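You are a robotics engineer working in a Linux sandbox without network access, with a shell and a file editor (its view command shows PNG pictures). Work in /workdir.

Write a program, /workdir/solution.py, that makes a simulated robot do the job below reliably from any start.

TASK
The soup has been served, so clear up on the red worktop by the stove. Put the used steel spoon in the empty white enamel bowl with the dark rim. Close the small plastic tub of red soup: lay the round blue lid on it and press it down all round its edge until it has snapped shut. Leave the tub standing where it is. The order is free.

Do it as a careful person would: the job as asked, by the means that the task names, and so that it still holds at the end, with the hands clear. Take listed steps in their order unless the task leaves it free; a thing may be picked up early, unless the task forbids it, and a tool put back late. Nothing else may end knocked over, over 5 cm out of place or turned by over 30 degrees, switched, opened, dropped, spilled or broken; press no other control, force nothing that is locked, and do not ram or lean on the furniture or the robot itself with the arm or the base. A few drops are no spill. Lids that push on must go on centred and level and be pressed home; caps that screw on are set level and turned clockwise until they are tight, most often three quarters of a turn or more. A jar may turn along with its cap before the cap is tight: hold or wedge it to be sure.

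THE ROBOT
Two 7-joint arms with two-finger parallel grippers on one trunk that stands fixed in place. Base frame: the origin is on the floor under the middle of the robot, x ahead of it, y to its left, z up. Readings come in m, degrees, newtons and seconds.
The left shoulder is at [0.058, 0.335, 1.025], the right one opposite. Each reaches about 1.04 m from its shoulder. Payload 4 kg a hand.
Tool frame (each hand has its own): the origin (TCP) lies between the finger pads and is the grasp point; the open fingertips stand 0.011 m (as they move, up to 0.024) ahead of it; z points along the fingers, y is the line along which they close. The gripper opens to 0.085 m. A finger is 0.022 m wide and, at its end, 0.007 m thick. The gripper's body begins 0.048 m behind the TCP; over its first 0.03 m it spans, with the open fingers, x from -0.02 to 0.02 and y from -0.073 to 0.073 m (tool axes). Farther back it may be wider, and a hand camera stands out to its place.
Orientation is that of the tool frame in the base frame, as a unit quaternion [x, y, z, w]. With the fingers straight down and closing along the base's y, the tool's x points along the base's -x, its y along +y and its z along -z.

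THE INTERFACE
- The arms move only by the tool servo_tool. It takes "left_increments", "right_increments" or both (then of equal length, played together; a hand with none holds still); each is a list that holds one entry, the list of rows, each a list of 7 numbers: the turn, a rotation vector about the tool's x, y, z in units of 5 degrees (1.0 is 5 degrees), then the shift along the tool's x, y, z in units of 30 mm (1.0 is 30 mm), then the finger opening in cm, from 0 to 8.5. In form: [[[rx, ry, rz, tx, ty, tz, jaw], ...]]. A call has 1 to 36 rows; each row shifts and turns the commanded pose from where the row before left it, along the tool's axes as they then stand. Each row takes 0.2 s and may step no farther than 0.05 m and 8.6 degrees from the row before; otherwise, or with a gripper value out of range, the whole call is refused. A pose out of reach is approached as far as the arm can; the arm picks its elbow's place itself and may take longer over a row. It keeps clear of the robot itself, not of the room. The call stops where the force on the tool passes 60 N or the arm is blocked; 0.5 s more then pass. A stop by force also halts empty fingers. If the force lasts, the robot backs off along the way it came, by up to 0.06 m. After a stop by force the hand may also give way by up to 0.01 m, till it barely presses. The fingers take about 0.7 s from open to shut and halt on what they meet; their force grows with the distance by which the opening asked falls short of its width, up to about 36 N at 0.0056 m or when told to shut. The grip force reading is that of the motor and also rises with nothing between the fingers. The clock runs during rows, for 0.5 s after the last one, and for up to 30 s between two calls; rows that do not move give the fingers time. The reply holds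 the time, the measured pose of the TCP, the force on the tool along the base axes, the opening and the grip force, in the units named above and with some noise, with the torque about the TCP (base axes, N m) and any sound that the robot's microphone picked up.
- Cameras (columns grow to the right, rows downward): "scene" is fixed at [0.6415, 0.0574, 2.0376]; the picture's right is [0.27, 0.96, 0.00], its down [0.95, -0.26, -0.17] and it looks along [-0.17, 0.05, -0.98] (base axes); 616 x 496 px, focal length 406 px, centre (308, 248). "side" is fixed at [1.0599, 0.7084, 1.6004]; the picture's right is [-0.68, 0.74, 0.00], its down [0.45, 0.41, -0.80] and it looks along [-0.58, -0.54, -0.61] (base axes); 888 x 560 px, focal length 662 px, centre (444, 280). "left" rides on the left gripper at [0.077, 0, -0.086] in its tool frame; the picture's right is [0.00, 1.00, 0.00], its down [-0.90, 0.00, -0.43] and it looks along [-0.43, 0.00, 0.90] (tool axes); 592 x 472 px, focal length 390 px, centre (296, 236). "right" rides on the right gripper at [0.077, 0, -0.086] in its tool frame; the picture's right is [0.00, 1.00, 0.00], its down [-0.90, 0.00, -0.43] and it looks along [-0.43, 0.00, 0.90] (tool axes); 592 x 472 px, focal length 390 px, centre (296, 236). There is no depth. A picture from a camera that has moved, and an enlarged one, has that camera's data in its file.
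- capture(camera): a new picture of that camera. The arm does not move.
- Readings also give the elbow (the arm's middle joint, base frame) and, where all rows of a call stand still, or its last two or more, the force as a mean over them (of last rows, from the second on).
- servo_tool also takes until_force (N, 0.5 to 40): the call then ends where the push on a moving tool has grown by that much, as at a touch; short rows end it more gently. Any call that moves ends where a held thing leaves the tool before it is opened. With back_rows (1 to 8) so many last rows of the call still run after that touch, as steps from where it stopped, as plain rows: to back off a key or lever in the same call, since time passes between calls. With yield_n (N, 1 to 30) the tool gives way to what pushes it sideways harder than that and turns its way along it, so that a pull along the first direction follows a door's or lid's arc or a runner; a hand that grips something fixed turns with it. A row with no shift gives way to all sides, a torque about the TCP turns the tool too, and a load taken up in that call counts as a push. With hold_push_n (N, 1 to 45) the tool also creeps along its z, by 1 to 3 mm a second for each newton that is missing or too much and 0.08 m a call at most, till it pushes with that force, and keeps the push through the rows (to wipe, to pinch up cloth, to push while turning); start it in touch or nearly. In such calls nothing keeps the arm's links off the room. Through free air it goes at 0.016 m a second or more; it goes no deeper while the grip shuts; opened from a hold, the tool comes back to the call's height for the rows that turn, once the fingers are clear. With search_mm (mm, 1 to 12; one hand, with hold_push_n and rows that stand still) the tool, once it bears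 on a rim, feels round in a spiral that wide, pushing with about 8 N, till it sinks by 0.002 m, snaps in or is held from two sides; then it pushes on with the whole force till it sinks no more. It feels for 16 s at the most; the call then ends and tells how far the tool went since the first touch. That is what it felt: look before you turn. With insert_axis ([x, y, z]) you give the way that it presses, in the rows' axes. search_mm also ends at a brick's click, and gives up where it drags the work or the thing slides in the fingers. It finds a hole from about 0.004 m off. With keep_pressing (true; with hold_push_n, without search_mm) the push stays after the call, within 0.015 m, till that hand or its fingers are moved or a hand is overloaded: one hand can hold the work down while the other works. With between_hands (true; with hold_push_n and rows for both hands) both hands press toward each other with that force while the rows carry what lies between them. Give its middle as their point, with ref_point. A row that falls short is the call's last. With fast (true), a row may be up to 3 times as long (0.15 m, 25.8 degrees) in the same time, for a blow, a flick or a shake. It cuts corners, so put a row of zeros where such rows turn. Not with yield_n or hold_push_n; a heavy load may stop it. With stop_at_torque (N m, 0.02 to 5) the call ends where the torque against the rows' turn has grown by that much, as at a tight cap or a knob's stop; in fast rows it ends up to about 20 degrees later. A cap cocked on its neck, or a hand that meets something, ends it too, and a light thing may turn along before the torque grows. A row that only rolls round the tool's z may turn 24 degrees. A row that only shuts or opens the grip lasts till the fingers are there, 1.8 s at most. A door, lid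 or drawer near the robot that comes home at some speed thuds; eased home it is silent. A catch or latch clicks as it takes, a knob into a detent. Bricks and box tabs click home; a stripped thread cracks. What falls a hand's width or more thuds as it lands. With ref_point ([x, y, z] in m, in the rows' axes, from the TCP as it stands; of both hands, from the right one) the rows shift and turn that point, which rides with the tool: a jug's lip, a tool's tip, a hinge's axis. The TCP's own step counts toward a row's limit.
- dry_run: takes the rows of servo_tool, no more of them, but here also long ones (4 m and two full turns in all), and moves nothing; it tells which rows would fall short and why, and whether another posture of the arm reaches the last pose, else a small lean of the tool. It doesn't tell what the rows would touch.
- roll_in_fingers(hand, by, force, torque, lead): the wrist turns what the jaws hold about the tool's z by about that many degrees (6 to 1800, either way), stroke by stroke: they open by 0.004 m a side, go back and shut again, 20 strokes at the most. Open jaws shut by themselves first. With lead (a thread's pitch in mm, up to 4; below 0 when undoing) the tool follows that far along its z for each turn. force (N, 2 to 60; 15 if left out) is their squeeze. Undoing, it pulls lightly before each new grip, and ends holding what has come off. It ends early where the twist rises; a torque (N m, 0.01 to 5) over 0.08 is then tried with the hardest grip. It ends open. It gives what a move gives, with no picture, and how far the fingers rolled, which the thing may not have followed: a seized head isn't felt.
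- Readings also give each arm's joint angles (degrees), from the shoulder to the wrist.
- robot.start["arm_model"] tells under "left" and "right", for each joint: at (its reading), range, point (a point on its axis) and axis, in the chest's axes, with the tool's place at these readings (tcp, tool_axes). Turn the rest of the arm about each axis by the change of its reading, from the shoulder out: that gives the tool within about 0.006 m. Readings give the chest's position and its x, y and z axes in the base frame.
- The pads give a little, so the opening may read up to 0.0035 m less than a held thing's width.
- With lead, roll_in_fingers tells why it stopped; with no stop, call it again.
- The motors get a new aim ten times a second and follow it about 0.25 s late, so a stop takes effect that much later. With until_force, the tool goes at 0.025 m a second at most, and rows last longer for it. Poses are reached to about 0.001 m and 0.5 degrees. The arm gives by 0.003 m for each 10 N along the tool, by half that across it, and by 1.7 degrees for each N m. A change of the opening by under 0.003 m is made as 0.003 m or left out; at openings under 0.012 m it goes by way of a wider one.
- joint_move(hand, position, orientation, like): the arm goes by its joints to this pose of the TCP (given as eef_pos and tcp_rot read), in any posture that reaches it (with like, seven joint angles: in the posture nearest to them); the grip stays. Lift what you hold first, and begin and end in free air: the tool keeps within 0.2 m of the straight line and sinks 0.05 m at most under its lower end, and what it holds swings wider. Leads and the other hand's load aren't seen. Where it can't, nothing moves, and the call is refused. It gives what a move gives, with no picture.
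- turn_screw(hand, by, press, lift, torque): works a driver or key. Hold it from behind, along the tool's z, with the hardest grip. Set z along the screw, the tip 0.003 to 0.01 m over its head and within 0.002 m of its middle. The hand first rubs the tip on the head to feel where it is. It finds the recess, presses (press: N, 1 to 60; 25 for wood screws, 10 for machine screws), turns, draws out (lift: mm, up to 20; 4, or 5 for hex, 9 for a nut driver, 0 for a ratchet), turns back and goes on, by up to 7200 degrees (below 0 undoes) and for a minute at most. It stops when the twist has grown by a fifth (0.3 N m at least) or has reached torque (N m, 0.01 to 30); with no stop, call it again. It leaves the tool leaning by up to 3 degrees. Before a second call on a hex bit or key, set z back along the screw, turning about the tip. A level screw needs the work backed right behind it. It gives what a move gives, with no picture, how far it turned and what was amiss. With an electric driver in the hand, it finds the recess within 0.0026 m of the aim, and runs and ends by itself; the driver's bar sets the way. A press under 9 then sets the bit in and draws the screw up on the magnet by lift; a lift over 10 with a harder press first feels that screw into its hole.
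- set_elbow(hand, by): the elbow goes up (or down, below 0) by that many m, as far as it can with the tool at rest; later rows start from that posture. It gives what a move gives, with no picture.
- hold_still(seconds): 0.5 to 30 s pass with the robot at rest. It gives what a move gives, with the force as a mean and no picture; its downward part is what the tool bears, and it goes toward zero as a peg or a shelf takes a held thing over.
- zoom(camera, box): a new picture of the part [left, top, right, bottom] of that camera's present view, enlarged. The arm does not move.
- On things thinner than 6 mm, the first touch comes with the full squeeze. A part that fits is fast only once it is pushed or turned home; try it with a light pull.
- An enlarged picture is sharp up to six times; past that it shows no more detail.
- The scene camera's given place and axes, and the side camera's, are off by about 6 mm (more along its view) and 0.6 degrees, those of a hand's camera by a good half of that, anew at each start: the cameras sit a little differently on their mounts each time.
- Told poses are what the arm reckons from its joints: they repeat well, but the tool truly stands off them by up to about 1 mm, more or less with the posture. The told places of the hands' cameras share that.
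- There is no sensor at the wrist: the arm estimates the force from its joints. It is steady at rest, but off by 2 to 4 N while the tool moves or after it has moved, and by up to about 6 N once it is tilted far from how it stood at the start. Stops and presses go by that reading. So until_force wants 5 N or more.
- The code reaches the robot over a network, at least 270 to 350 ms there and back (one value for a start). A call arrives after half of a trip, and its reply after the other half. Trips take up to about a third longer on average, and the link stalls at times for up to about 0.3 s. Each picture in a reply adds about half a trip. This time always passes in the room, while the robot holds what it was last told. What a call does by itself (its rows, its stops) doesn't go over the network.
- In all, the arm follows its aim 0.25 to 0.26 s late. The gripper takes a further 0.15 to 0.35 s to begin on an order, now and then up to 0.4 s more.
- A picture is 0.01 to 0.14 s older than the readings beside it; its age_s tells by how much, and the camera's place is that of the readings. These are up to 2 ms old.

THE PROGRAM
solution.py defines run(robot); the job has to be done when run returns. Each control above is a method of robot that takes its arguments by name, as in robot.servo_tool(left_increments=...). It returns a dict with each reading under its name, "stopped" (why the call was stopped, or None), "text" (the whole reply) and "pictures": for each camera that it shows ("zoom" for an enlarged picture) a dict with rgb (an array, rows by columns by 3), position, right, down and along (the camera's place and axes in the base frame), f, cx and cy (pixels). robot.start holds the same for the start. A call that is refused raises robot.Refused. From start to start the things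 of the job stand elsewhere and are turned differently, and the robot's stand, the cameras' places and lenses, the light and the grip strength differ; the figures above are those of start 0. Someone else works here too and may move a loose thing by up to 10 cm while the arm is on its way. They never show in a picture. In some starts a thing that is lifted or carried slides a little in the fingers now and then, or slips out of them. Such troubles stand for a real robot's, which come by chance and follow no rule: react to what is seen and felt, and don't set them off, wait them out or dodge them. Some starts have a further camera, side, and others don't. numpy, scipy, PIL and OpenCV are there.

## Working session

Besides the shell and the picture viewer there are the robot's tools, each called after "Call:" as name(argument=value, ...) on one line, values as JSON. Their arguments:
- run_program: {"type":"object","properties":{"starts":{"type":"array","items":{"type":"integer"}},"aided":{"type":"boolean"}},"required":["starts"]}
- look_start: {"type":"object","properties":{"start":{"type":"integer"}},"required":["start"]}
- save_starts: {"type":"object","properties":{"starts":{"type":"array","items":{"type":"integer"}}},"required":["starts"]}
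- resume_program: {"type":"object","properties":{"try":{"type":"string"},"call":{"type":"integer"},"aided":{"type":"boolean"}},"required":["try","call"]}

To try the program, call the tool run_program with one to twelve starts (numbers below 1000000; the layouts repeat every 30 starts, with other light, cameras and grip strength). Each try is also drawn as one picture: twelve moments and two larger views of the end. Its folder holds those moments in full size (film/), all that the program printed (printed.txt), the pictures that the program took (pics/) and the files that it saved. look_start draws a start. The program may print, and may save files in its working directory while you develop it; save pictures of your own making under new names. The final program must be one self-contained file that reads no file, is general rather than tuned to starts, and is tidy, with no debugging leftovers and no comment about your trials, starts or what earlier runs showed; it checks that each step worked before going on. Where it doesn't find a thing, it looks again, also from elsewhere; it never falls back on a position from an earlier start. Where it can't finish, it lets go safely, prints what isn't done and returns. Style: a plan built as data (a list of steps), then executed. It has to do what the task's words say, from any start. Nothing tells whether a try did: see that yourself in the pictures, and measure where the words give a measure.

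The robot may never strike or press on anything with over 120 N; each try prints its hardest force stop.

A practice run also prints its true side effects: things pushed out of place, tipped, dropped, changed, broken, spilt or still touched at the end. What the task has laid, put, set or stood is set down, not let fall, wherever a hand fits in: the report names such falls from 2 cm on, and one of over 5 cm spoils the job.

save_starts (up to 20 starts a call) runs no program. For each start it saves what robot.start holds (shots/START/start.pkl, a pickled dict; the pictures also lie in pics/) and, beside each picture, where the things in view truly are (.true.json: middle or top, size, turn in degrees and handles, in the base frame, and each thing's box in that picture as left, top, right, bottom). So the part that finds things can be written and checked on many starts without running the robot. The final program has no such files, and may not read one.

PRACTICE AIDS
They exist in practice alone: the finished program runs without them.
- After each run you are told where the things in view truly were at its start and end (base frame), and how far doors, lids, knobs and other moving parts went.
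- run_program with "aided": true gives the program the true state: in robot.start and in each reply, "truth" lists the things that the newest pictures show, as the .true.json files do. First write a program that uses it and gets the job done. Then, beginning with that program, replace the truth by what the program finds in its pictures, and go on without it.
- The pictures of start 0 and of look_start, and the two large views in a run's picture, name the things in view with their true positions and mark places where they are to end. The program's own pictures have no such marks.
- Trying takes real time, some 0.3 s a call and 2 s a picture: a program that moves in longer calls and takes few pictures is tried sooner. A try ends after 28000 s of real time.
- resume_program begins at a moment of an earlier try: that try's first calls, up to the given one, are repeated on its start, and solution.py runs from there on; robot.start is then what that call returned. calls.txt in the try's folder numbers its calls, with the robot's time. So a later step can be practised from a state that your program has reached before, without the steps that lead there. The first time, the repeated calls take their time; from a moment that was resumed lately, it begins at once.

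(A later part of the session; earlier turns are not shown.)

```bash
cd /workdir && cat parts/c_*
```

```text
# ---------------------------------------------------------------- finding things

@dataclass
class Worktop:
    """Its front corner on the free side; `u` runs from there to the wall and `v` to the stove."""
    corner: np.ndarray
    azimuth: float

    @property
    def u(self):
        return heading(self.azimuth)

    @property
    def v(self):
        return heading(self.azimuth + 90)

    def local(self, points):
        return (points - at_height(self.corner, 0)) @ turn('z', self.azimuth)

    def point(self, u, v, z):
        return at_height(self.corner + np.multiply.outer(u, self.u) + np.multiply.outer(v, self.v), z)

    def places(self, z, pace):
        return self.point(*grid(np.arange(-0.02, TOP_DEPTH - 0.1, pace), np.arange(-0.02, TOP_WIDTH + 0.03, pace)).T, z)


@dataclass
class Spoon:
    centre: np.ndarray
    azimuth: float  # toward its head

    def point(self, along):
        return self.centre + np.multiply.outer(along, heading(self.azimuth))


def worktop_edges(view, corner, azimuth, count):
    """The front and free edges as the camera sees them: the slab's lower edge where its side shows."""
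    u, v = heading(azimuth), heading(azimuth + 90)
    along, outward = np.repeat([v, u], count, 0), np.repeat([-u, -v], count, 0)
    points = corner[..., None, :] + np.tile(np.linspace(0.01, 0.39, count), 2)[:, None] * along
    return points - TOP_THICK * UP * (((view.place - points) * outward).sum(-1, keepdims=True) > 0), along, outward


def fit_worktop(view, near, reach):
    reaches = np.maximum(4, np.array([reach, reach / 2, 0.003]) * view.scale(near.point(0.1, 0.1, TOP_Z)))
    values, support = fit_edges(view, view.crimson, lambda w: in_picture(view, *worktop_edges(view, at_height(w, TOP_Z), w[2], 60)),
                                [*near.corner[:2], near.azimuth], [reach, reach, 50 * reach], reaches, 0.05)
    return Worktop(at_height(values, TOP_Z), values[2]), support


def find_worktop(view):
    corners = grid(np.arange(0.2, 0.8, 0.01), np.arange(-0.35, 0.3, 0.01), [TOP_Z])
    smooth, found = cv2.GaussianBlur(view.crimson, (0, 0), 1.5), []
    for azimuth in range(-70, -19, 5):
        points, _, outward = worktop_edges(view, corners, azimuth, 16)
        scores = contrast(view, smooth, points, 0.012 * outward, 0.2)
        found.append((scores.max(), scores.argmax(), azimuth))
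    _, best, azimuth = max(found)
    top, support = fit_worktop(view, Worktop(corners[best], azimuth), 0.025)
    return top if support > 0.5 else None


def round_outline(view, shape, centre, normal=UP):
    """The outline, from any side, of a round thing with the middle of its top at `centre`."""
    radius, foot_radius, height = shape
    first = unit(np.cross([0, 1, 0], normal))
    plane = np.array([first, np.cross(normal, first)])
    eye = view.place - centre
    over, flare = eye @ normal, (radius - foot_radius) / max(height, 1e-6)
    grazing = np.degrees(np.arccos(np.clip((radius + flare * over) / np.linalg.norm(plane @ eye), -1, 1)))
    angles = np.arange(0, 360, 4.0)
    ring = heading(angles + bearing(plane @ eye))[:, :2] @ plane
    facing = np.abs(wrap(angles)) < grazing
    flanks = np.repeat(heading(bearing(plane @ eye) + np.array([-grazing, grazing]))[:, :2] @ plane, 12, 0)
    down = (foot_radius - radius) * flanks - height * normal
    points = np.r_[radius * ring, foot_radius * ring - height * normal,
                   radius * flanks + np.tile(np.linspace(0.2, 0.8, 12), 2)[:, None] * down]
    along = np.r_[np.tile(np.cross(normal, ring), (2, 1)), unit(down)]
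    long_flanks = height * np.linalg.norm(plane @ unit(eye)) * view.scale(centre) > 12 and 0 < grazing
    exists = np.r_[facing != (over > 0), facing != (over < -height), [long_flanks] * 24]
    return in_picture(view, centre + points, along, (points + height / 2 * normal) * exists[:, None])


def fit_round(view, image, shape, guess, step, reach=0.006):
    """Where an upright round thing near `guess` is, from the edges at which `image` falls outward."""
    values, support = fit_edges(
        view, image, lambda v: round_outline(view, np.add(shape, [v[3], v[3], 0]), v[:3]), [*guess, 0],
        [0.01, 0.01, 0.0005, 0.0005], np.maximum(3, np.array([reach, 0.003, 0.002]) * view.scale(guess)), step / 3)
    return at_height(values, guess[2]), support


def round_scores(view, image, shape, places, step):
    """How well the picture shows the outline of an upright round thing at each of these places."""
    radius, foot_radius, height = shape
    ring = heading(np.arange(32) * 360 / 32)
    points = places[:, None] + radius * ring
    facing = ((view.place - points) * (height * ring - (radius - foot_radius) * UP)).sum(-1, keepdims=True) > 0
    points = points + facing * ((foot_radius - radius) * ring - height * UP)
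    return contrast(view, cv2.GaussianBlur(image, (0, 0), 0.7), points, 0.003 * ring, step)


def find_round(view, image, shape, places, step, accept):
    """The middle of the top of the round thing with this shape whose inside passes `accept`, seen from above."""
    scores = round_scores(view, image, shape, places, step)
    disc = np.linspace(0.15, 0.85, 8)[:, None, None] * shape[0] * heading(np.arange(0, 360, 12))
    for _ in range(4):
        guess = places[scores.argmax()]
        centre, support = fit_round(view, image, shape, guess, step)
        inside = view.pixels(centre + disc)
        seen = view.shows(inside)
        if support > 0.55 and seen.any() and accept(lambda measure: sample(measure, inside)[seen]):
            return centre
        scores[apart(places, guess) < 0.03] = -1
    return None


def find_tub(view, top):
    return find_round(view, view.pale, TUB, top.places(TUB_Z, 0.004), 50, lambda inside: (inside(view.warm) > 0.2).mean() > 0.12)


def find_tub_under(view, lid):
    """The tub from its foot and flanks, for a lid that lies on it."""
    ring = 1.02 * LID_R * heading(np.arange(0, 360, 15))
    rest = copy.copy(view)
    rest.clear = view.clear.copy()
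    rest.hide(lid + np.r_[ring + 0.003 * UP, ring - LID_H * UP])
    places = at_height(lid, TUB_Z) + grid(*[np.arange(-0.04, 0.041, 0.002)] * 2, [0])
    tub, support = fit_round(rest, view.pale, TUB, places[round_scores(rest, view.pale, TUB, places, 50).argmax()], 50, 0.004)
    return tub if support > 0.25 else None


def find_bowl(view, top):
    return find_round(view, np.log(view.pale + 15), BOWL, top.places(BOWL_Z, 0.003), 0.7,
                      lambda inside: ((np.abs(inside(view.warm)) < 0.1) & (inside(view.pale) > 25)).mean() > 0.6)


def fit_tilted_lid(view, guess, normal=UP, reach=0.012):
    """The middle of the lid's top and its upward direction, for a lid that need not lie level."""
    values, support = fit_edges(
        view, view.blue, lambda v: round_outline(view, LID, v[:3], unit([v[3], v[4], 1])), [*guess, *normal[:2]],
        [0.01, 0.01, 0.005, 0.1, 0.1], np.maximum(3, np.array([reach, reach / 2, 0.003, 0.0015]) * view.scale(guess)), 8)
    return values[:3], unit([values[3], values[4], 1]), support


def find_lid(view, top):
    """The lid and its upward direction, lying level on the worktop or else at any height and tilt."""
    lid = find_round(view, view.blue, LID, top.places(TOP_Z + LID_H, 0.004), 60, lambda inside: (inside(view.blue) > 15).mean() > 0.5)
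    guesses = [] if lid is None else [lid]
    places = top.places(TUB_Z + LID_H / 2, 0.004)
    disc = places[:, None] + np.concatenate([r * LID_R * heading(np.arange(0, 360, 30)) for r in (0.4, 0.9)])
    blueness = np.clip(sample(view.blue, view.pixels(disc)), 0, 30).mean(1)
    if blueness.max() > 15:
        guesses.append(places[blueness > 0.95 * blueness.max()].mean(0))
    fits = [fit_tilted_lid(view, guess) for guess in guesses]
    centre, normal, support = max(fits, key=lambda fit: fit[2], default=(None, None, 0))
    if support < 0.6:
        return None, None
    return (lid, UP) if lid is not None and centre[2] < lid[2] + 0.015 else (centre, normal)


def shows_lid(view, lid):
    """Whether what the picture shows of this place is blue inside the lid's edge and not outside it."""
    rings = view.pixels(lid + np.multiply.outer((0.5, 0.85, 1.25), LID_R * heading(np.arange(0, 360, 5))))
    agrees = (sample(view.blue, rings) > 5) == np.array([[True], [True], [False]])
    return (view.shows(rings) & ~agrees).sum() <= 0.15 * view.shows(rings).sum()


def handle_width(along):
    return np.interp(along, (-0.078, 0.032), (0.018, 0.006))


# One side of the spoon: along it from its middle, out from its axis, and up from what it lies on.
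SPOON_SIDE = np.array([(s, handle_width(s) / 2, 0.002) for s in np.linspace(-0.078, 0.028, 16)]
                      + [(0.061 - 0.0295 * np.cos(a), 0.019 * np.sin(a), 0.008) for a in np.radians(range(30, 170, 15))])


def spoon_outline(view, values):
    side = np.r_[[(-0.09, 0.0035, 0.002), (-0.085, 0.007, 0.002)], SPOON_SIDE]
    edge = turned(turn('z', values[2]), np.r_[side, side[::-1] * [1, -1, 1]])
    along = unit(np.roll(edge, -1, 0) - np.roll(edge, 1, 0))
    return in_picture(view, at_height(values, TOP_Z) + edge, along, np.cross(UP, along))


def fit_spoon(view, near, reach=0.008):
    values, support = fit_edges(view, -view.warm, lambda s: spoon_outline(view, s), [*near.centre[:2], near.azimuth],
                                [0.005, 0.005, 4], np.maximum(3, np.array([reach, 0.004, 0.002]) * view.scale(near.centre)), 0.05)
    return Spoon(at_height(values, TOP_Z), values[2]), support


def find_spoon(view, top):
    """The spoon lying on the worktop: a grey shape with red on both sides all along."""
    pace, border = 0.0015, 0.13
    u, v = np.meshgrid(np.arange(-border, TOP_DEPTH, pace), np.arange(-border, TOP_WIDTH + border, pace))
    pixels = view.pixels(top.point(u, v, TOP_Z + 0.003))
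    red = np.where(view.shows(pixels), sample(cv2.GaussianBlur(view.warm, (0, 0), 0.6), pixels), np.float32(0.1))
    surround = cv2.blur(red, (21, 21))
    trough = (red == cv2.erode(red, np.ones((1, 3), np.uint8))) | (red == cv2.erode(red, np.ones((3, 1), np.uint8)))
    on_top = (np.minimum(u, v) > -0.02) & (u < TOP_DEPTH - 0.11) & (v < TOP_WIDTH + 0.02)
    rows, columns = np.nonzero(trough & on_top & (surround > 0.13) & (red < surround - 0.06))
    if not len(rows):
        return None

    def redness(azimuth, share, beyond):
        shape = turned(turn('z', azimuth), SPOON_SIDE * [1, share, 1] + [0, beyond, 0])
        steps = np.round(shape / pace).astype(int)
        return red[rows[:, None] + steps[:, 1], columns[:, None] + steps[:, 0]]

    found = []
    for azimuth in range(0, 360, 4):
        inside = sum(redness(azimuth, share, 0) for share in (-0.5, 0, 0.5)) / 3
        beside = np.minimum(redness(azimuth, 1, 0.006), redness(azimuth, -1, -0.006))
        scores = np.clip((beside - inside) / 0.2, -0.3, 1).mean(1)
        found.append((scores.max(), rows[scores.argmax()], columns[scores.argmax()], azimuth))
    score, row, column, azimuth = max(found)
    spoon, support = fit_spoon(view, Spoon(top.point(u[row, column], v[row, column], TOP_Z), azimuth + top.azimuth))
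    return spoon if score > 0.5 and support > 0.4 else None


def find_handle(view, bowl):
    """The end of the handle of a spoon that leans in the bowl: a strip unlike both its sides, running out over the rim."""
    crossing, skew, slope = grid(np.arange(0, 360, 2), np.arange(-30, 31, 6), (35, 42)).T
    beyond = np.linspace(-0.06, 0.036, 25)
    way = turned(turn('z', crossing + skew) @ turn('y', -slope), [1, 0, 0])
    middle = (bowl + 0.002 * UP + BOWL_R * heading(crossing))[:, None] + beyond[:, None] * way[:, None]
    aside = (handle_width(-0.047 - beyond) / 2 + 0.003)[:, None] * heading(crossing + skew + 90)[:, None]
    image = cv2.GaussianBlur(np.log(view.pale + 15), (0, 0), 0.6)
    pixels = [view.pixels(middle + side * aside) for side in (-1, 0, 1)]
    left, strip, right = (sample(image, p) for p in pixels)
    unlike = np.maximum(strip - np.maximum(left, right), np.minimum(left, right) - strip)
    unlike = np.clip(unlike / 0.2, -0.5, 1) * view.shows(pixels[0]) * view.shows(pixels[2])
    scores = unlike.mean(1)
    print("    handle score", scores.max())
    return middle[scores.argmax(), -1] if scores.max() > 0.55 else None
```

```bash
cd /workdir && cat parts/d_* parts/e_*
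```

```text
# ---------------------------------------------------------------- the arms and the room

def tip_reach(gap):
    """How far the fingertips stand ahead of the TCP at this opening."""
    return np.sqrt(0.0571 ** 2 - (gap / 2 - 0.005) ** 2) - 0.0328


def hand_balls(gap):
    """Balls (x, y, z, radius) in the tool frame that fill out the hand, with some room to spare."""
    half, tip = gap / 2, tip_reach(gap)
    finger = [(x, half + 0.0035, tip - back, 0.004) for x in (-0.007, 0.007) for back in (0.004, 0.017, 0.03)]
    finger += [(0, half + 0.008, tip - 0.014, 0.007), (0, half + 0.010, tip - 0.03, 0.009),
               (0, half + 0.014, tip - 0.049, 0.015), (0, 0.044 + 0.15 * gap, -0.067, 0.018), (0.055, 0.03, -0.153, 0.032)]
    body = [(0, 0, z, 0.045) for z in (-0.095, -0.13, -0.17, -0.21, -0.25)]
    body += [(0, 0, -0.065, 0.028), (-0.034, 0, -0.103, 0.028), (0.045, 0, -0.105, 0.028), (0.078, 0, -0.105, 0.031)]
    return np.r_[finger, np.multiply(finger, [1, -1, 1, 1]), body]


def carried(balls, pose):
    """Balls given in the tool frame, in the base frame."""
    centres = pose[0][..., None, :] + balls[..., :3] @ np.swapaxes(pose[1], -1, -2)
    return np.concatenate([centres, np.broadcast_to(balls[..., 3:], (*centres.shape[:-1], 1))], -1)


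class Room:
    """What an arm has to keep clear of: the furniture round the worktop, upright round things and the bowl."""

    # From and to, in the worktop's u, v and height.
    FURNITURE = np.array([
        [(0.0, 0.0, 0.0), (TOP_DEPTH, TOP_WIDTH, TOP_Z)],
        [(-0.06, 0.03, 0.0), (0.0, TOP_WIDTH, 0.86)],  # drawer handles
        [(-0.04, TOP_WIDTH, 0.0), (0.7, 1.3, 0.95)],  # stove
        [(-0.12, TOP_WIDTH, 0.0), (0.0, 1.3, 0.9)],  # its knobs and door handle
        [(0.25, -0.02, 1.33), (0.7, 0.46, 2.3)],  # wall cupboard
        [(0.12, 0.43, 1.44), (0.7, 1.3, 2.3)],  # hood
        [(0.62, -1.5, 0.0), (0.8, 1.3, 2.3)],  # wall
    ])

    def __init__(self, top, posts=(), bowl=None, back=0.4):
        """Posts are a top's middle and a shape. From u = `back` on stand the things that are no part of the job."""
        self.top, self.posts, self.bowl = top, posts, bowl
        self.boxes = [*self.FURNITURE, [(back, 0.015, TOP_Z), (0.7, TOP_WIDTH, 1.05)]]

    def is_clear(self, balls):
        points = balls[..., :3]
        if self.top is None:
            return (points[..., 2] - balls[..., 3] > 1.05).all(-1)
        local = self.top.local(points)
        free = [np.linalg.norm(local - np.clip(local, low, high), axis=-1) for low, high in self.boxes]
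        for centre, (radius, foot_radius, height) in self.posts:
            over = points[..., 2] - centre[2]
            beside = apart(points, centre) - np.interp(over, (-height, 0), (foot_radius, radius))
            free.append(np.hypot(np.maximum(beside, 0), np.maximum(over, 0)))
        if self.bowl is not None:
            free.append(np.hypot(apart(points, self.bowl) - BOWL_R - 0.001, np.maximum(points[..., 2] - BOWL_Z, 0)) - 0.005)
        return (np.min(free, 0) > balls[..., 3]).all(-1)


class Chain:
    """The joints of one arm, for many postures at once (degrees, one posture to a row)."""

    def __init__(self, model, chest, chest_axes):
        self.rest, self.range = np.array(model['at']), np.array(model['range'])
        self.points = chest + np.array(model['point']) @ chest_axes
        self.axes = unit(model['axis']) @ chest_axes
        self.tcp = chest + np.array(model['tcp']) @ chest_axes
        self.tool = Rotation.from_matrix((np.array(model['tool_axes']) @ chest_axes).T).as_matrix()
        self.shoulder = self.points[1]

    def forward(self, postures):
        """The tool's pose, and each joint's place and axis."""
        total, place, points, axes = np.eye(3)[None], self.points[:1], [], []
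        for axis, angle, link in zip(self.axes, np.radians(postures - self.rest).T, np.diff([*self.points, self.tcp], axis=0)):
            cross, angle = np.cross(np.eye(3), axis), angle[:, None, None]
            total = total @ (np.eye(3) + np.sin(angle) * cross + (1 - np.cos(angle)) * cross @ cross)
            points.append(np.broadcast_to(place, (len(postures), 3)))
            axes.append(total @ axis)
            place = place + total @ link
        return (place, total @ self.tool), np.stack(points, 1), np.stack(axes, 1)

    def solve(self, postures, pose, rounds):
        """Bring the tool to the pose with the least motion of the joints, as the robot does; and whether it got there."""
        for _ in range(rounds):
            (tcp, tool), points, axes = self.forward(postures)
            miss = np.c_[pose[0] - tcp, 0.3 * Rotation.from_matrix(pose[1] @ tool.transpose(0, 2, 1)).as_rotvec()]
            effect = np.concatenate([np.cross(axes, tcp[:, None] - points), 0.3 * axes], 2)
            step = np.degrees(turned(effect, np.linalg.solve(effect.transpose(0, 2, 1) @ effect + 1e-4 * np.eye(6), miss[..., None])[..., 0]))
            postures = postures + step * np.minimum(1, 25 / (np.abs(step).max(1, keepdims=True) + 1e-9))
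        return postures, np.linalg.norm(miss, axis=1) < 0.002

    def allows(self, postures):
        spare = np.array([5, 5, 5, 3, 5, 3, 6])
        return ((postures > self.range[:, 0] + spare) & (postures < self.range[:, 1] - spare)).all(1) & (postures[:, 3] > 14)

    def postures_for(self, pose):
        """For each pose six postures (three places of the elbow, the wrist bent either way): which pose, and the posture."""
        which, elbow = grid(np.arange(len(pose[0])), [0, -40, 40]).T
        facing = -bearing(self.wrist(pose) - self.shoulder)[which]
        seeds = np.outer(facing, [1, 0, 0, 0, 0, 0, 0]) + np.outer(elbow, [-0.9, 0, 1, 0, 0, 0, 0]) + [0, 35, 0, 80, 0, 45, 0]
        postures, reached = self.solve(seeds, (pose[0][which], pose[1][which]), 25)
        postures = wrap(np.r_[postures, postures * [1, 1, 1, 1, 1, -1, 1] + [0, 0, 0, 0, 180, 0, 180]])
        good = np.tile(reached, 2) & self.allows(postures)
        return np.tile(which, 2)[good], postures[good]

    @staticmethod
    def wrist(pose):
        return pose[0] - 0.3095 * pose[1][..., 2]

    def stretch(self, pose):
        return np.linalg.norm(self.wrist(pose) - self.shoulder, axis=-1)

    def drawn_in(self, pose, stretch):
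        """The pose, moved level toward the shoulder as far as needed to have the wrist within this distance."""
        arm = self.wrist(pose) - self.shoulder
        excess = apart(arm, 0 * arm) - np.sqrt(np.maximum(stretch ** 2 - arm[..., 2] ** 2, 0.01))
        return shifted(pose, -np.maximum(excess, 0)[..., None] * unit(at_height(arm, 0)))

    def balls(self, postures, gap):
        pose, points, _ = self.forward(postures)
        limbs = [points[:, a] + share * (points[:, b] - points[:, a]) for a, b in ((1, 3), (3, 5)) for share in (0.5, 0.75, 1)]
        limbs = np.concatenate([np.stack(limbs, 1), np.full((len(postures), len(limbs), 1), 0.075)], 2)
        return np.concatenate([carried(hand_balls(gap), pose), limbs], 1)

    def can_swing(self, first, last, room, gap):
        """Whether even motion of the joints between these postures keeps clear of the room and the hand near its line."""
        share = np.linspace(0, 1, 25)[1:, None, None]
        path = (first + share * (last - first)).reshape(-1, 7)
        balls = self.balls(path, gap).reshape(len(share), len(first), -1, 4)
        balls[..., 3] += 0.025 * np.sqrt(np.sin(np.pi * share).clip(0))
        a, b, tcp = (self.forward(postures)[0][0].reshape(-1, len(first), 3) for postures in (first, last, path))
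        near = np.linalg.norm(tcp - a - share * (b - a), axis=-1) < 0.19
        return (room.is_clear(balls) & near & (tcp[..., 2] > np.minimum(a, b)[..., 2] - 0.045)).all(0)

    def follow(self, postures, stops, room, gap, load=None):
        """Simulate straight moves from the first stop through the others: the last postures, and which moves go well."""
        postures, good = postures.copy(), np.ones(len(postures), bool)
        for a, b in zip(stops, stops[1:]):
            for position, axes in between(a, b, 0.025, 8) if good.any() else ():
                live = np.nonzero(good)[0]
                if len(live):
                    pose = position[live], axes[live]
                    postures[live], reached = self.solve(postures[live], pose, 3)
                    good[live] = reached & self.allows(postures[live]) & room.is_clear(self.balls(postures[live], gap))
                    if load is not None:
                        good[live] &= room.is_clear(carried(load[live], pose))
        return postures, good


# ---------------------------------------------------------------- choosing how to take and set down the spoon

SPOON_GAP = 0.04
ENTRY_Z = 1.16

# Balls along the spoon, in its own frame: x toward the head, z up from what it lies on.
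SPOON_BALLS = np.array([(s, 0, 0.001, 0.001) for s in np.arange(-0.09, 0.04, 0.004)]
                       + [(0.061, 0, 0.001, 0.001), (0.078, 0, 0.003, 0.001), (0.089, 0, 0.008, 0.001)]
                       + [(s, side * out, 0.008, 0.001) for s, out in ((0.061, 0.019), (0.08, 0.014)) for side in (-1, 1)])


def entry_above(chain, top, pose):
    """A pose high over and short of this one, clear of the wall cupboard, to which the arm can swing safely."""
    pose = chain.drawn_in((at_height(pose[0], ENTRY_Z), pose[1]), 0.66)
    foremost = np.maximum(top.local(chain.wrist(pose)), top.local(pose[0]))[..., :1]
    upright = pose[1][..., 2, 2:] < -0.3
    return shifted(pose, -np.maximum(foremost - 0.1, 0) * upright * top.u)


def fingertip_pose(point, axes, gap=0.0):
    """The pose with these axes at which the fingertips' lowest corner rests on the point."""
    corner = np.multiply.outer(-0.007 * np.clip(20 * axes[..., 2, 0], -1, 1), [1, 0, 0]) + [0, 0, tip_reach(gap) - 0.004]
    return point + 0.004 * UP - turned(axes, corner), axes


def spoon_in_bowl(slope, roll):
    """The lowest pose of a spoon with this slope and roll whose head is in the bowl; the bowl's axis is the z axis."""
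    axes = turn('y', slope) @ turn('x', roll)
    points = turned(axes, SPOON_BALLS[:, :3])
    shifts = np.arange(-0.07, 0.0, 0.001)
    radii = np.hypot(points[:, 0] + shifts[:, None], points[:, 1])
    ground = np.interp(radii, (0.04, 0.062, 0.069, 0.07, 0.086, 0.087), (0.007, 0.02, 0.05, 0.085, 0.085, 0)) + TOP_Z
    heights = (ground - points[:, 2]).max(1) + 0.004
    return np.array([shifts[heights.argmin()], 0, heights.min()]), axes


def spoon_placings(scene):
    """Poses in which the spoon may be let go, with the head on the bowl's floor and the handle on the rim, and their costs."""
    azimuth, slope, roll = grid(np.arange(0, 360, 15), (36, 43, 50, 57), np.arange(-75, 76, 15)).T
    leaning = {key: spoon_in_bowl(*key) for key in set(zip(slope, roll))}
    position, axes = (np.array(part) for part in zip(*(leaning[key] for key in zip(slope, roll))))
    handle_end = scene.bowl - 0.12 * heading(azimuth)
    from_tub = np.inf if scene.tub is None else apart(handle_end, scene.tub)
    free = (from_tub > 0.125) & (scene.top.local(handle_end)[:, 0] < 0.39)
    pose = at_height(scene.bowl, 0) + turned(turn('z', azimuth), position), turn('z', azimuth) @ axes
    cost = (roll / 45) ** 2 + ((slope - 40) / 15) ** 2 + (from_tub < 0.16)
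    return pick([pose], free)[0], cost[free]


def spoon_grasps(spoon):
    """Poses that pinch the handle's edges, where along the handle they do, and their costs."""
    along, lean, roll = grid((-0.062, -0.04, -0.015), np.arange(-55, 56, 11), (0, 180)).T
    cost = (lean / 50) ** 2 + (along + 0.062) * 25 + 0.5 * (lean * (roll - 90) < -900)
    return fingertip_pose(spoon.point(along), tool_axes(spoon.azimuth, lean, roll)), along, cost


def held_as(grasp, spoon):
    """The spoon's pose in the tool frame."""
    back = np.swapaxes(grasp[1], -1, -2)
    return turned(back, spoon.centre - grasp[0]), back @ turn('z', spoon.azimuth)


def approach_stops(chain, top, pose):
    """The stops by which the hand comes down to just over a pose."""
    hover = chain.drawn_in(shifted(pose, 0.1 * UP), 0.71)
    return [entry_above(chain, top, pose), hover, shifted(pose, 0.025 * UP), shifted(pose, 0.006 * UP)]


def carry_stops(chain, grasp, held, placing):
    """The stops from just off the worktop to where the spoon is let go."""
    axes = placing[1] @ np.swapaxes(held[1], -1, -2)
    release = placing[0] - turned(axes, held[0]), axes
    lifted = chain.drawn_in(shifted(grasp, 0.135 * UP), 0.70)
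    return [shifted(grasp, 0.015 * UP), lifted, chain.drawn_in(shifted(release, 0.11 * UP), 0.71), shifted(release, 0.02 * UP), release]


def plan_carry(chain, room, postures, grasp, held, costs, placings):
    """Of these grasps and the placings, the cheapest pair that can be carried out: which grasp, its cost and the stops."""
    g, p = grid(np.arange(len(costs)), np.arange(len(placings[1]))).T
    stops = carry_stops(chain, *pick([grasp, held], g), *pick([placings[0]], p))
    stretch = chain.stretch(stops[-1])
    swing = Rotation.from_matrix(stops[0][1] @ stops[-1][1].transpose(0, 2, 1)).magnitude()
    cost = costs[g] + placings[1][p] + (swing / 2) ** 2 + np.maximum(stretch - 0.69, 0) * 30
    order = np.argsort(cost)
    order = order[(stretch[order] < 0.722) & (stops[-1][1][order, 2, 2] < -0.15)]
    for batch in np.array_split(order, len(order) // 400 + 1)[:25]:
        batch = batch[room.is_clear(carried(hand_balls(0.03), pick(stops, batch)[-1]))]
        if len(batch):
            load = carried(SPOON_BALLS[::3] + [0, 0, 0, 0.012], *pick([held], g[batch]))
            ends, good = chain.follow(postures[g[batch]], pick(stops[:3], batch), room, 0.016, load)
            good &= chain.follow(ends, pick(stops[2:], batch), room, 0.016, load - [0, 0, 0, 0.0125])[1]
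            if good.any():
                best = batch[good.argmax()]
                return g[best], cost[best], pick(stops, best)
    return None


def plan_spoon(chain, room, spoon, placings):
    """The best way for this arm to take the spoon so that it can also set it down: cost, posture, stops, place on the handle."""
    grasp, along, cost = spoon_grasps(spoon)
    stops = approach_stops(chain, room.top, grasp)
    which, postures = chain.postures_for(stops[0])
    keep = chain.stretch(grasp)[which] < 0.722
    which, postures = which[keep], postures[keep]
    if not len(which):
        return None
    ends, good = chain.follow(postures, pick(stops, which), room, SPOON_GAP)
    which, postures, ends = which[good], postures[good], ends[good]
    if not len(which):
        return None
    cost = (cost + np.maximum(chain.stretch(grasp) - 0.69, 0) * 30)[which] + np.abs(postures[:, 2]) / 150 + np.abs(postures[:, 4]) / 300
    grasp = pick([grasp], which)[0]
    carry = plan_carry(chain, room, ends, grasp, held_as(grasp, spoon), cost, placings)
    return carry and (carry[1], postures[carry[0]], pick(stops, which[carry[0]]), along[which[carry[0]]], carry[2])
```

```bash
cd /workdir && cat parts/f_* parts/g_*
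```

```text
# ---------------------------------------------------------------- moving and looking

class Arm:
    """One arm of the robot: its readings, the pose it was last told to hold, and its moves."""

    def __init__(self, robot, side):
        self.robot, self.side, self.reply = robot, side, robot.start
        self.chain = Chain(robot.start['arm_model'][side], np.array(robot.start['chest position']), np.array(robot.start['chest axes']))
        self.rest = np.array([0.3, 0.48 if side == 'left' else -0.48, 1.2]), tool_axes(0, 20, 180)
        self.aim, self.jaw, self.resting = self.pose, OPEN, False
        self.trail = []  # the poses through which a held thing has come
        self.heard = ''
        self.mount = calibrate(View(robot.start['pictures'][side]), self.pose, self.gap)

    @property
    def pose(self):
        return np.array(self.reply[self.side + '_eef_pos']), Rotation.from_quat(self.reply[self.side + '_tcp_rot']).as_matrix()

    @property
    def posture(self):
        return np.array(self.reply[self.side + '_joint angles'])

    @property
    def gap(self):
        return self.reply[self.side + '_finger_gap']

    @property
    def holds(self):
        return self.jaw == 0 and self.gap > 0.004

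    def play(self, poses, **options):
        """One row for each pose. Tells why the robot stopped short, if it did."""
        self.resting = False
        for first in range(0, len(poses), 36):
            rows = []
            for position, axes in poses[first:first + 36]:
                rotation = Rotation.from_matrix(self.aim[1].T @ axes).as_rotvec()
                rows.append([*(np.degrees(rotation) / 5).tolist(), *((position - self.aim[0]) @ self.aim[1] / 0.03).tolist(), float(100 * self.jaw)])
                self.aim = position, axes
            self.reply = self.robot.servo_tool(**{self.side + '_increments': [rows]}, **options)
            self.heard += ''.join(line for line in self.reply['text'].splitlines() if line.startswith('heard'))
            if self.reply['stopped']:
                self.aim = self.pose
                return self.reply['stopped']
        return None

    def move(self, *stops, pace=0.03, swing=7):
        """Go straight from stop to stop, by at most `pace` (m) and `swing` (degrees) a row."""
        if self.holds:
            self.trail.append(self.aim)
        stopped = self.play([pose for a, b in zip((self.aim, *stops), stops) for pose in between(a, b, pace, swing)])
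        if stopped:
            raise Trouble(f'the {self.side} hand stopped: {stopped}')
        if np.linalg.norm(self.pose[0] - self.aim[0]) > 0.015:
            self.aim = self.pose
            raise Trouble(f'the {self.side} hand fell short')

    def settle(self, pose, pace=0.01):
        """Move to the pose, and make up for what the arm misses it by."""
        self.move(pose, pace=pace)
        self.move(shifted(pose, pose[0] - self.pose[0]))

    def feel(self, pose, force, pace=0.002):
        """Go slowly toward the pose until the hand meets this force; tells whether it did."""
        start = self.aim[0]
        stopped = self.play(between(self.aim, pose, pace, 3), until_force=force)
        if stopped and 'as much as was asked' not in stopped:
            raise Trouble(f'the {self.side} hand stopped: {stopped}')
        if stopped:
            way = unit(pose[0] - start)
            self.aim = start + way * ((self.pose[0] - start) @ way), pose[1]
        return bool(stopped)

    def set_jaws(self, opening):
        if opening != self.jaw:
            self.jaw, self.trail = opening, []
            self.play([self.aim])

    def withdraw(self, top):
        """Back off along the fingers, then rise into free air."""
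        if self.aim[0][2] < ENTRY_Z - 0.03:
            self.move(shifted(self.aim, -0.03 * self.aim[1][:, 2]), pace=0.008)
            self.move(self.chain.drawn_in(shifted(self.aim, max(1.06 - self.aim[0][2], 0) * UP), 0.71), entry_above(self.chain, top, self.aim))

    def swing(self, pose, posture, room):
        """Go by the joints to a pose in free air, by way of the rest pose if there is no other clear way."""
        if self.try_swing(pose, posture, room):
            return
        self.park(room)
        if not self.try_swing(pose, posture, room):
            raise Trouble(f'the {self.side} arm finds no clear way')

    def try_swing(self, pose, posture, room):
        """Go there directly, or else by the shortest clear detour; tells whether it could."""
        start = self.posture
        if self.chain.can_swing(start[None], posture[None], room, self.jaw) and self.joint_move(pose, posture):
            return True
        vias = (start + posture) / 2 + np.random.default_rng(0).normal(size=(300, 7)) * np.linspace(0, 35, 300)[:, None]
        vias = vias[self.chain.allows(vias) & self.chain.can_swing(start + 0 * vias, vias, room, self.jaw)]
        for via in vias[self.chain.can_swing(vias, posture + 0 * vias, room, self.jaw)][:5] if len(vias) else ():
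            if self.joint_move(pick([self.chain.forward(via[None])[0]], 0)[0], via):
                return self.joint_move(pose, posture)
        return False

    def joint_move(self, pose, posture):
        try:
            self.reply = self.robot.joint_move(hand=self.side, position=pose[0].tolist(), like=posture.tolist(),
                                               orientation=Rotation.from_matrix(pose[1]).as_quat().tolist())
        except self.robot.Refused:
            return False
        self.aim, self.resting = pose, False
        if self.reply['stopped']:
            self.aim = self.pose
            raise Trouble(f'the {self.side} arm stopped: {self.reply["stopped"]}')
        return True

    def park(self, room):
        if not self.resting:
            postures = self.chain.postures_for(pick([self.rest], None)[0])[1]
            nearest = np.argsort(np.abs(postures - self.posture).sum(1) + 3 * np.abs(postures[:, 2]))
            self.resting = any(self.try_swing(self.rest, posture, room) for posture in postures[nearest])
        if not self.resting:
            raise Trouble(f'the {self.side} arm cannot get out of the way')

    def look(self):
        """A picture from the hand's camera, corrected for its mounting, with the fingers blanked out."""
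        view = View(self.robot.capture(camera=self.side)['pictures'][self.side])
        if self.mount is None and self.gap > OPEN - 0.001:
            self.mount = calibrate(view, self.pose, self.gap)
        if self.mount is not None:
            view = view.remounted(self.mount)
        half, tip = self.gap / 2, tip_reach(self.gap)
        pad = grid((-0.012, 0.012), (half - 0.0005, half + 0.0075), (tip, tip - 0.038))
        back = grid((-0.008, 0.008), (half + 0.006, half + 0.0145), (tip - 0.006, tip - 0.04))
        knuckle = np.r_[grid((-0.015, 0.015), (half + 0.001, half + 0.025), [tip - 0.037]), grid((-0.02, 0.02), (0.008, 0.08), [-0.06])]
        for part in (pad, back, knuckle):
            for side in (-1, 1):
                view.hide(self.pose[0] + turned(self.pose[1], part * [1, side, 1]))
        return view

    def plan(self, room, stops, gap, costs):
        """Of several ways (arrays of stops), the cheapest that the arm can follow: its number and first posture."""
        order = np.argsort(costs)[:np.isfinite(costs).sum()]
        order = order[np.all([self.chain.stretch(stop) < 0.722 for stop in pick(stops, order)], 0)]
        for batch in np.array_split(order, len(order) // 60 + 1):
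            which, postures = self.chain.postures_for(pick(stops, batch)[0]) if len(batch) else ([], [])
            good = self.chain.follow(postures, pick(stops, batch[which]), room, gap)[1] if len(which) else []
            if np.any(good):
                cost = costs[batch[which]] + np.abs(postures[:, 2]) / 150 + np.abs(postures - self.posture).sum(1) / 1000
                best = np.where(good, cost, np.inf).argmin()
                return batch[which[best]], postures[best]
        raise Trouble(f'the {self.side} arm cannot reach there')


# ---------------------------------------------------------------- what is known of the scene

@dataclass
class Scene:
    """Round things are given by the middle of their top. `spoon` lies on the worktop; `handle` stands out of the bowl."""
    top: Worktop = None
    bowl: np.ndarray = None
    tub: np.ndarray = None
    lid: np.ndarray = None
    spoon: Spoon = None
    handle: np.ndarray = None
    lid_up: np.ndarray = None

    @property
    def complete(self):
        return not (self.bowl is None or self.tub is None or self.lid is None or (self.spoon is None and self.handle is None))

    @property
    def covered(self):
        return self.lid is not None and self.tub is not None and self.lid[2] > TUB_Z - 0.01 and apart(self.lid, self.tub) < 0.04

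    @property
    def centred(self):
        return self.covered and apart(self.lid, self.tub) < 0.007

    def note(self, view):
        """Fill in what is still missing from this picture."""
        if self.bowl is None:
            self.bowl = find_bowl(view, self.top)
        if self.spoon is None and self.handle is None:
            self.spoon = find_spoon(view, self.top)
            if self.spoon is None and self.bowl is not None:
                self.handle = find_handle(view, self.bowl)
        if self.lid is None:
            self.lid, self.lid_up = find_lid(view, self.top)
        if self.tub is None and self.lid is not None and self.lid[2] > TUB_Z - 0.01:
            self.tub = find_tub_under(view, self.lid)
        if self.tub is None:
            self.tub = find_tub(view, self.top)

    def can_slide(self, path, radius, itself):
        """Whether a thing sliding along the path (first axis) keeps off the others, or at least comes no nearer to them."""
        free = np.ones(path.shape[1:-1], bool)
        for name, foot_radius in (('lid', LID_R), ('tub', TUB_R), ('bowl', BOWL_R - 0.005)):
            if name != itself and getattr(self, name) is not None:
                distance = apart(path, getattr(self, name))
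                free &= distance.min(0) > np.minimum(radius + foot_radius, distance[0] - 0.001)
        return free

    def room(self, *without):
        shapes = {'tub': TUB, 'lid': LID, 'handle': (0.025, 0.025, 0.01)}
        posts = [(getattr(self, name), shape) for name, shape in shapes.items() if name not in without and getattr(self, name) is not None]
        return Room(self.top, posts, self.bowl, 0.4 if self.tub is None else np.clip(self.top.local(self.tub)[0] + 0.075, 0.4, 0.455))


class Job:
    def __init__(self, robot):
        self.robot, self.scene = robot, Scene()
        self.arms = {side: Arm(robot, side) for side in ('left', 'right')}
        self.arm = None  # the one at work
        self.way = None  # what one step has planned for the next
        self.resists = False  # the lid would not snap as it lies
        self.shut = False

    def take(self, side):
        """Make this arm the one at work, with the other out of its way."""
        self.arms['right' if side == 'left' else 'left'].park(self.scene.room())
        self.arm = self.arms[side]
        return self.arm


# Places to look from: the arm, the camera's u, v and height, and the hand's azimuth (from u) and tilt.
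VANTAGES = [('left', -0.03, 0.2, 1.41, 0, 44), ('left', 0.1, 0.27, 1.3, 0, 50), ('left', -0.1, 0.2, 1.3, 0, 42),
            ('right', 0.12, -0.1, 1.33, 70, 55)]


def locate_worktop(job):
    for _ in range(2):
        for camera in ('scene', 'side', 'right', 'left'):
            if camera in job.robot.start['pictures']:
                top = find_worktop(View(job.robot.capture(camera=camera)['pictures'][camera]))
                if top:
                    return top
        for arm in job.arms.values():
            arm.park(job.scene.room())
    raise Trouble('the worktop is not to be seen')


def look_from(job, side, u, v, z, azimuth, tilt):
    arm, top, room = job.take(side), job.scene.top, job.scene.room()
    axes = tool_axes(top.azimuth + azimuth, tilt, 180)
    pose = top.point(u, v, z) - axes @ [0.077, 0, -0.086], axes
    arm.swing(pose, arm.plan(room, pick([pose, pose], None), OPEN, np.zeros(1))[1], room)
    arm.set_jaws(OPEN)
    return arm.look()


def survey(job):
    """Find everything anew, looking from one place after another while something is missing."""
    job.scene.top = job.scene.top or locate_worktop(job)
    scene = Scene(job.scene.top)
    for vantage in VANTAGES:
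        try:
            view = look_from(job, *vantage)
        except Trouble as trouble:
            print(f'Cannot look from there: {trouble}.')
            continue
        top, support = fit_worktop(view, scene.top, 0.03)
        if support > 0.6 and scene.top is job.scene.top:
            scene.top = top
        scene.note(view)
        if scene.complete:
            break
    job.scene = scene
```

```bash
cd /workdir && cat parts/h_* parts/j_*; cat xdev.py parts/xdev.py 2>/dev/null
```

```text
# ---------------------------------------------------------------- the spoon

def look_at_spoon(job):
    """The spoon as seen from close by; it has to be about where it was."""
    known = job.scene.spoon
    spoon, support = fit_spoon(job.arm.look(), known)
    if support < 0.2 or apart(spoon.centre, known.centre) > 0.01 or abs(wrap(spoon.azimuth - known.azimuth)) > 5:
        raise Trouble('the spoon is no longer where it was')
    job.scene.spoon = spoon
    return spoon


def touch_down(arm, pose, press):
    """Feel down to what the fingertips meet at this pose, and aim `press` (m) deeper."""
    if not arm.feel(shifted(pose, -0.012 * UP), 5) or arm.pose[0][2] > pose[0][2] + 0.006:
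        raise Trouble('the fingertips did not touch down where expected')
    arm.move(shifted(arm.aim, -press * UP))


def drag_spoon(job):
    """Slide the spoon toward the robot under a fingertip."""
    scene, arm = job.scene, job.take('left')
    spoon, top, room = scene.spoon, scene.top, scene.room()
    u, v, twist, along, azimuth, tilt = grid((0.05, 0.08), (0.24, 0.2, 0.28, 0.32), (0, -30, 30, -60, 60), (-0.03, -0.06), (-45, -15, 15), (20, 35, 50)).T
    start = fingertip_pose(spoon.point(along) + 0.0025 * UP, tool_axes(azimuth, tilt, 180))
    held, axes = held_as(start, spoon), turn('z', twist) @ start[1]
    end = top.point(u, v, TOP_Z) - turned(axes, held[0]), axes
    stops = approach_stops(arm.chain, top, start) + [shifted(end, 0.006 * UP), shifted(end, 0.03 * UP)]
    load = carried(SPOON_BALLS[::3], held)
    path = np.array([carried(load, pose) for pose in (start, *between(start, end, 0.01, 5))])
    free = scene.can_slide(path, 0.015, 'spoon').all(-1) & (top.local(path[-1, ..., :3])[..., 1].max(-1) < TOP_WIDTH - 0.02)
    cost = 30 * (u + np.abs(v - 0.24)) + np.abs(wrap(spoon.azimuth + twist - 180)) / 90 + np.abs(twist) / 180 + tilt / 50 - 10 * along
    best, posture = arm.plan(room, stops, 0.0, np.where(free, cost, np.inf))
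    stops, (start, end) = pick(stops, best), pick([start, end], best)
    arm.set_jaws(0.0)
    arm.swing(stops[0], posture, room)
    arm.move(stops[1])
    look_at_spoon(job)
    arm.move(stops[2])
    touch_down(arm, start, 0.004)
    arm.move(shifted(end, (arm.aim[0] - start[0]) * UP), pace=0.006, swing=3)
    arm.move(stops[-1], pace=0.008)
    arm.withdraw(top)


def choose_spoon_grasp(job):
    """Choose the arm and grasp with which the spoon can also be set down; drag the spoon nearer if there is none."""
    for most in (3.5, 6, np.inf):
        scene = job.scene
        if scene.spoon is None or scene.bowl is None:
            raise Trouble('the spoon or the bowl is not to be seen')
        placings = spoon_placings(scene)
        ways = {side: plan_spoon(arm.chain, scene.room(), scene.spoon, placings) for side, arm in job.arms.items()}
        cost, side = min((way[0] if way else np.inf, side) for side, way in ways.items())
        if cost < most:
            job.take(side)
            job.way = ways[side][1:]
            return
        drag_spoon(job)
        survey(job)
    raise Trouble('neither arm can take the spoon to the bowl')


def pick_up_spoon(job):
    arm, (posture, stops, along, carry), azimuth = job.arm, job.way, job.scene.spoon.azimuth
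    arm.set_jaws(SPOON_GAP)
    arm.swing(stops[0], posture, job.scene.room())
    arm.move(stops[1])
    spoon = look_at_spoon(job)
    grasp = fingertip_pose(spoon.point(along), turn('z', spoon.azimuth - azimuth) @ stops[1][1])
    arm.move(shifted(grasp, 0.025 * UP), pace=0.015)
    arm.settle(shifted(grasp, 0.012 * UP))
    look_at_spoon(job)
    touch_down(arm, grasp, 0.003)
    arm.set_jaws(0.0)
    if abs(arm.gap - handle_width(along)) > 0.003:
        arm.set_jaws(SPOON_GAP)
        raise Trouble('the fingers missed the spoon')
    arm.move(shifted(grasp, 0.015 * UP), pace=0.008)
    arm.move(carry[1], pace=0.02)


def set_spoon_in_bowl(job):
    arm, (*_, over, near, release) = job.arm, job.way[-1]
    arm.move(over, pace=0.02, swing=5)
    job.robot.capture(camera='scene')
    arm.trail.append(over)
    if arm.feel(near, 6, pace=0.005):
        raise Trouble('the spoon met something over the bowl')
    arm.feel(release, 6)
    job.robot.capture(camera='scene')
    arm.set_jaws(arm.gap + 0.016)
    arm.withdraw(job.scene.top)


# ---------------------------------------------------------------- the plan

@dataclass
class Goal:
    name: str
    steps: list
    done: callable
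    ready: callable = lambda job: True
    tries: int = 6


PLAN = [
    Goal('put the spoon in the bowl', [choose_spoon_grasp, pick_up_spoon, set_spoon_in_bowl],
         done=lambda job: job.scene.handle is not None),
    Goal('lay the lid on the tub', [bring_lid_to_edge, pick_up_lid, lay_lid],
         done=lambda job: job.scene.covered),
    Goal('centre the lid', [centre_lid],
         done=lambda job: job.scene.centred and not job.resists, ready=lambda job: job.scene.covered and not job.shut, tries=3),
    Goal('press the lid shut all round', [snap_lid, press_round_edge],
         done=lambda job: job.scene.covered and job.shut, ready=lambda job: job.scene.covered),
]


def recover(job):
    """Take what is held back to where it came from, let go, and get the hand up into free air."""
    arm = job.arm
    try:
        if arm and arm.holds and arm.trail:
            origin, *stops = arm.trail
            if stops:
                arm.move(*stops[::-1], pace=0.012, swing=4)
            arm.feel(origin, 5)
            arm.set_jaws(arm.gap + 0.02)
    except Trouble as trouble:
        print(f'While putting it back: {trouble}.')
    try:
        if arm:
            arm.withdraw(job.scene.top)
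    except Trouble as trouble:
        print(f'While withdrawing: {trouble}.')


def run(robot):
    job = Job(robot)
    tries = {goal.name: goal.tries for goal in PLAN}
    while True:
        try:
            survey(job)
        except Trouble as trouble:
            print(f'Cannot go on: {trouble}.')
            break
        goal = next((goal for goal in PLAN if tries[goal.name] and goal.ready(job) and not goal.done(job)), None)
        if goal is None:
            break
        tries[goal.name] -= 1
        print(f'Now: {goal.name}.')
        try:
            for step in goal.steps:
                step(job)
        except (Trouble, robot.Refused) as trouble:
            print(f'That did not work: {trouble}.')
            recover(job)
    for goal in PLAN:
        print(f'{"Done" if goal.done(job) else "NOT DONE"}: {goal.name}.')


# ======== development only
import functools, time as _time
np.set_printoptions(suppress=True, precision=4, linewidth=200)
SHOW = ('spoon', 'enamel bowl', 'soup tub', 'soup tub lid')
VERBOSE = False; _print = print; _log = open('log.txt', 'w')
def print(*a, **k):
    _print(*a, file=_log, flush=True)
    if VERBOSE or not str(a[0]).startswith((' ', 'LAY')): _print(*a)
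def _fmt(x):
    if isinstance(x, tuple): return '(' + ', '.join(_fmt(y) for y in x) + ')'
    if isinstance(x, float): return '%.3f' % x
    return str(x)
def _trace(name):
    f = globals()[name]
    @functools.wraps(f)
    def g(*a, **k):
        r = f(*a, **k); print('   ', name, '->', _fmt(r)); return r
    globals()[name] = g
for _n in ('fit_worktop', 'find_lid', 'find_tub', 'find_bowl', 'fit_spoon', 'fit_tilted_lid', 'find_handle', 'find_tub_under', 'plan_lid'):
    if _n in globals(): _trace(_n)
class Spy:
    def __init__(s, robot): s.r = robot; s.start = robot.start; s.Refused = robot.Refused; s.n = 0
    def __getattr__(s, name):
        def call(**k):
            s.n += 1
            try: r = getattr(s.r, name)(**k)
            except s.r.Refused as e:
                print('  #%d %s REFUSED %s' % (s.n, name, e)); raise
            if name == 'capture':
                print('  #%d capture %s' % (s.n, k['camera']), '; '.join('%s %s y%s t%s %s' % (t['name'].split()[-1], t['centre'], t.get('yaw'), t['tilt'], t['foot_top_z']) for t in r.get('truth', []) if t['name'] in SHOW))
            else:
                h = k.get('hand') or ('left' if 'left_increments' in k else 'right')
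                extra = [l[:90] for l in r['text'].split('\n') if not l.startswith(('left_', 'right_', 'chest', 'time', 'right joints', 'left joints'))]
                print('  #%d %s %s t=%.0f' % (s.n, name, h[0], r['time']), r[h + '_eef_pos'], 'F', r[h + '_force'], 'gap', r[h + '_finger_gap'], np.round(r[h + '_joint angles']).astype(int), *extra)
            return r
        return call
if 'run' in globals():
    _run = run
    def run(robot): _run(Spy(robot))
```

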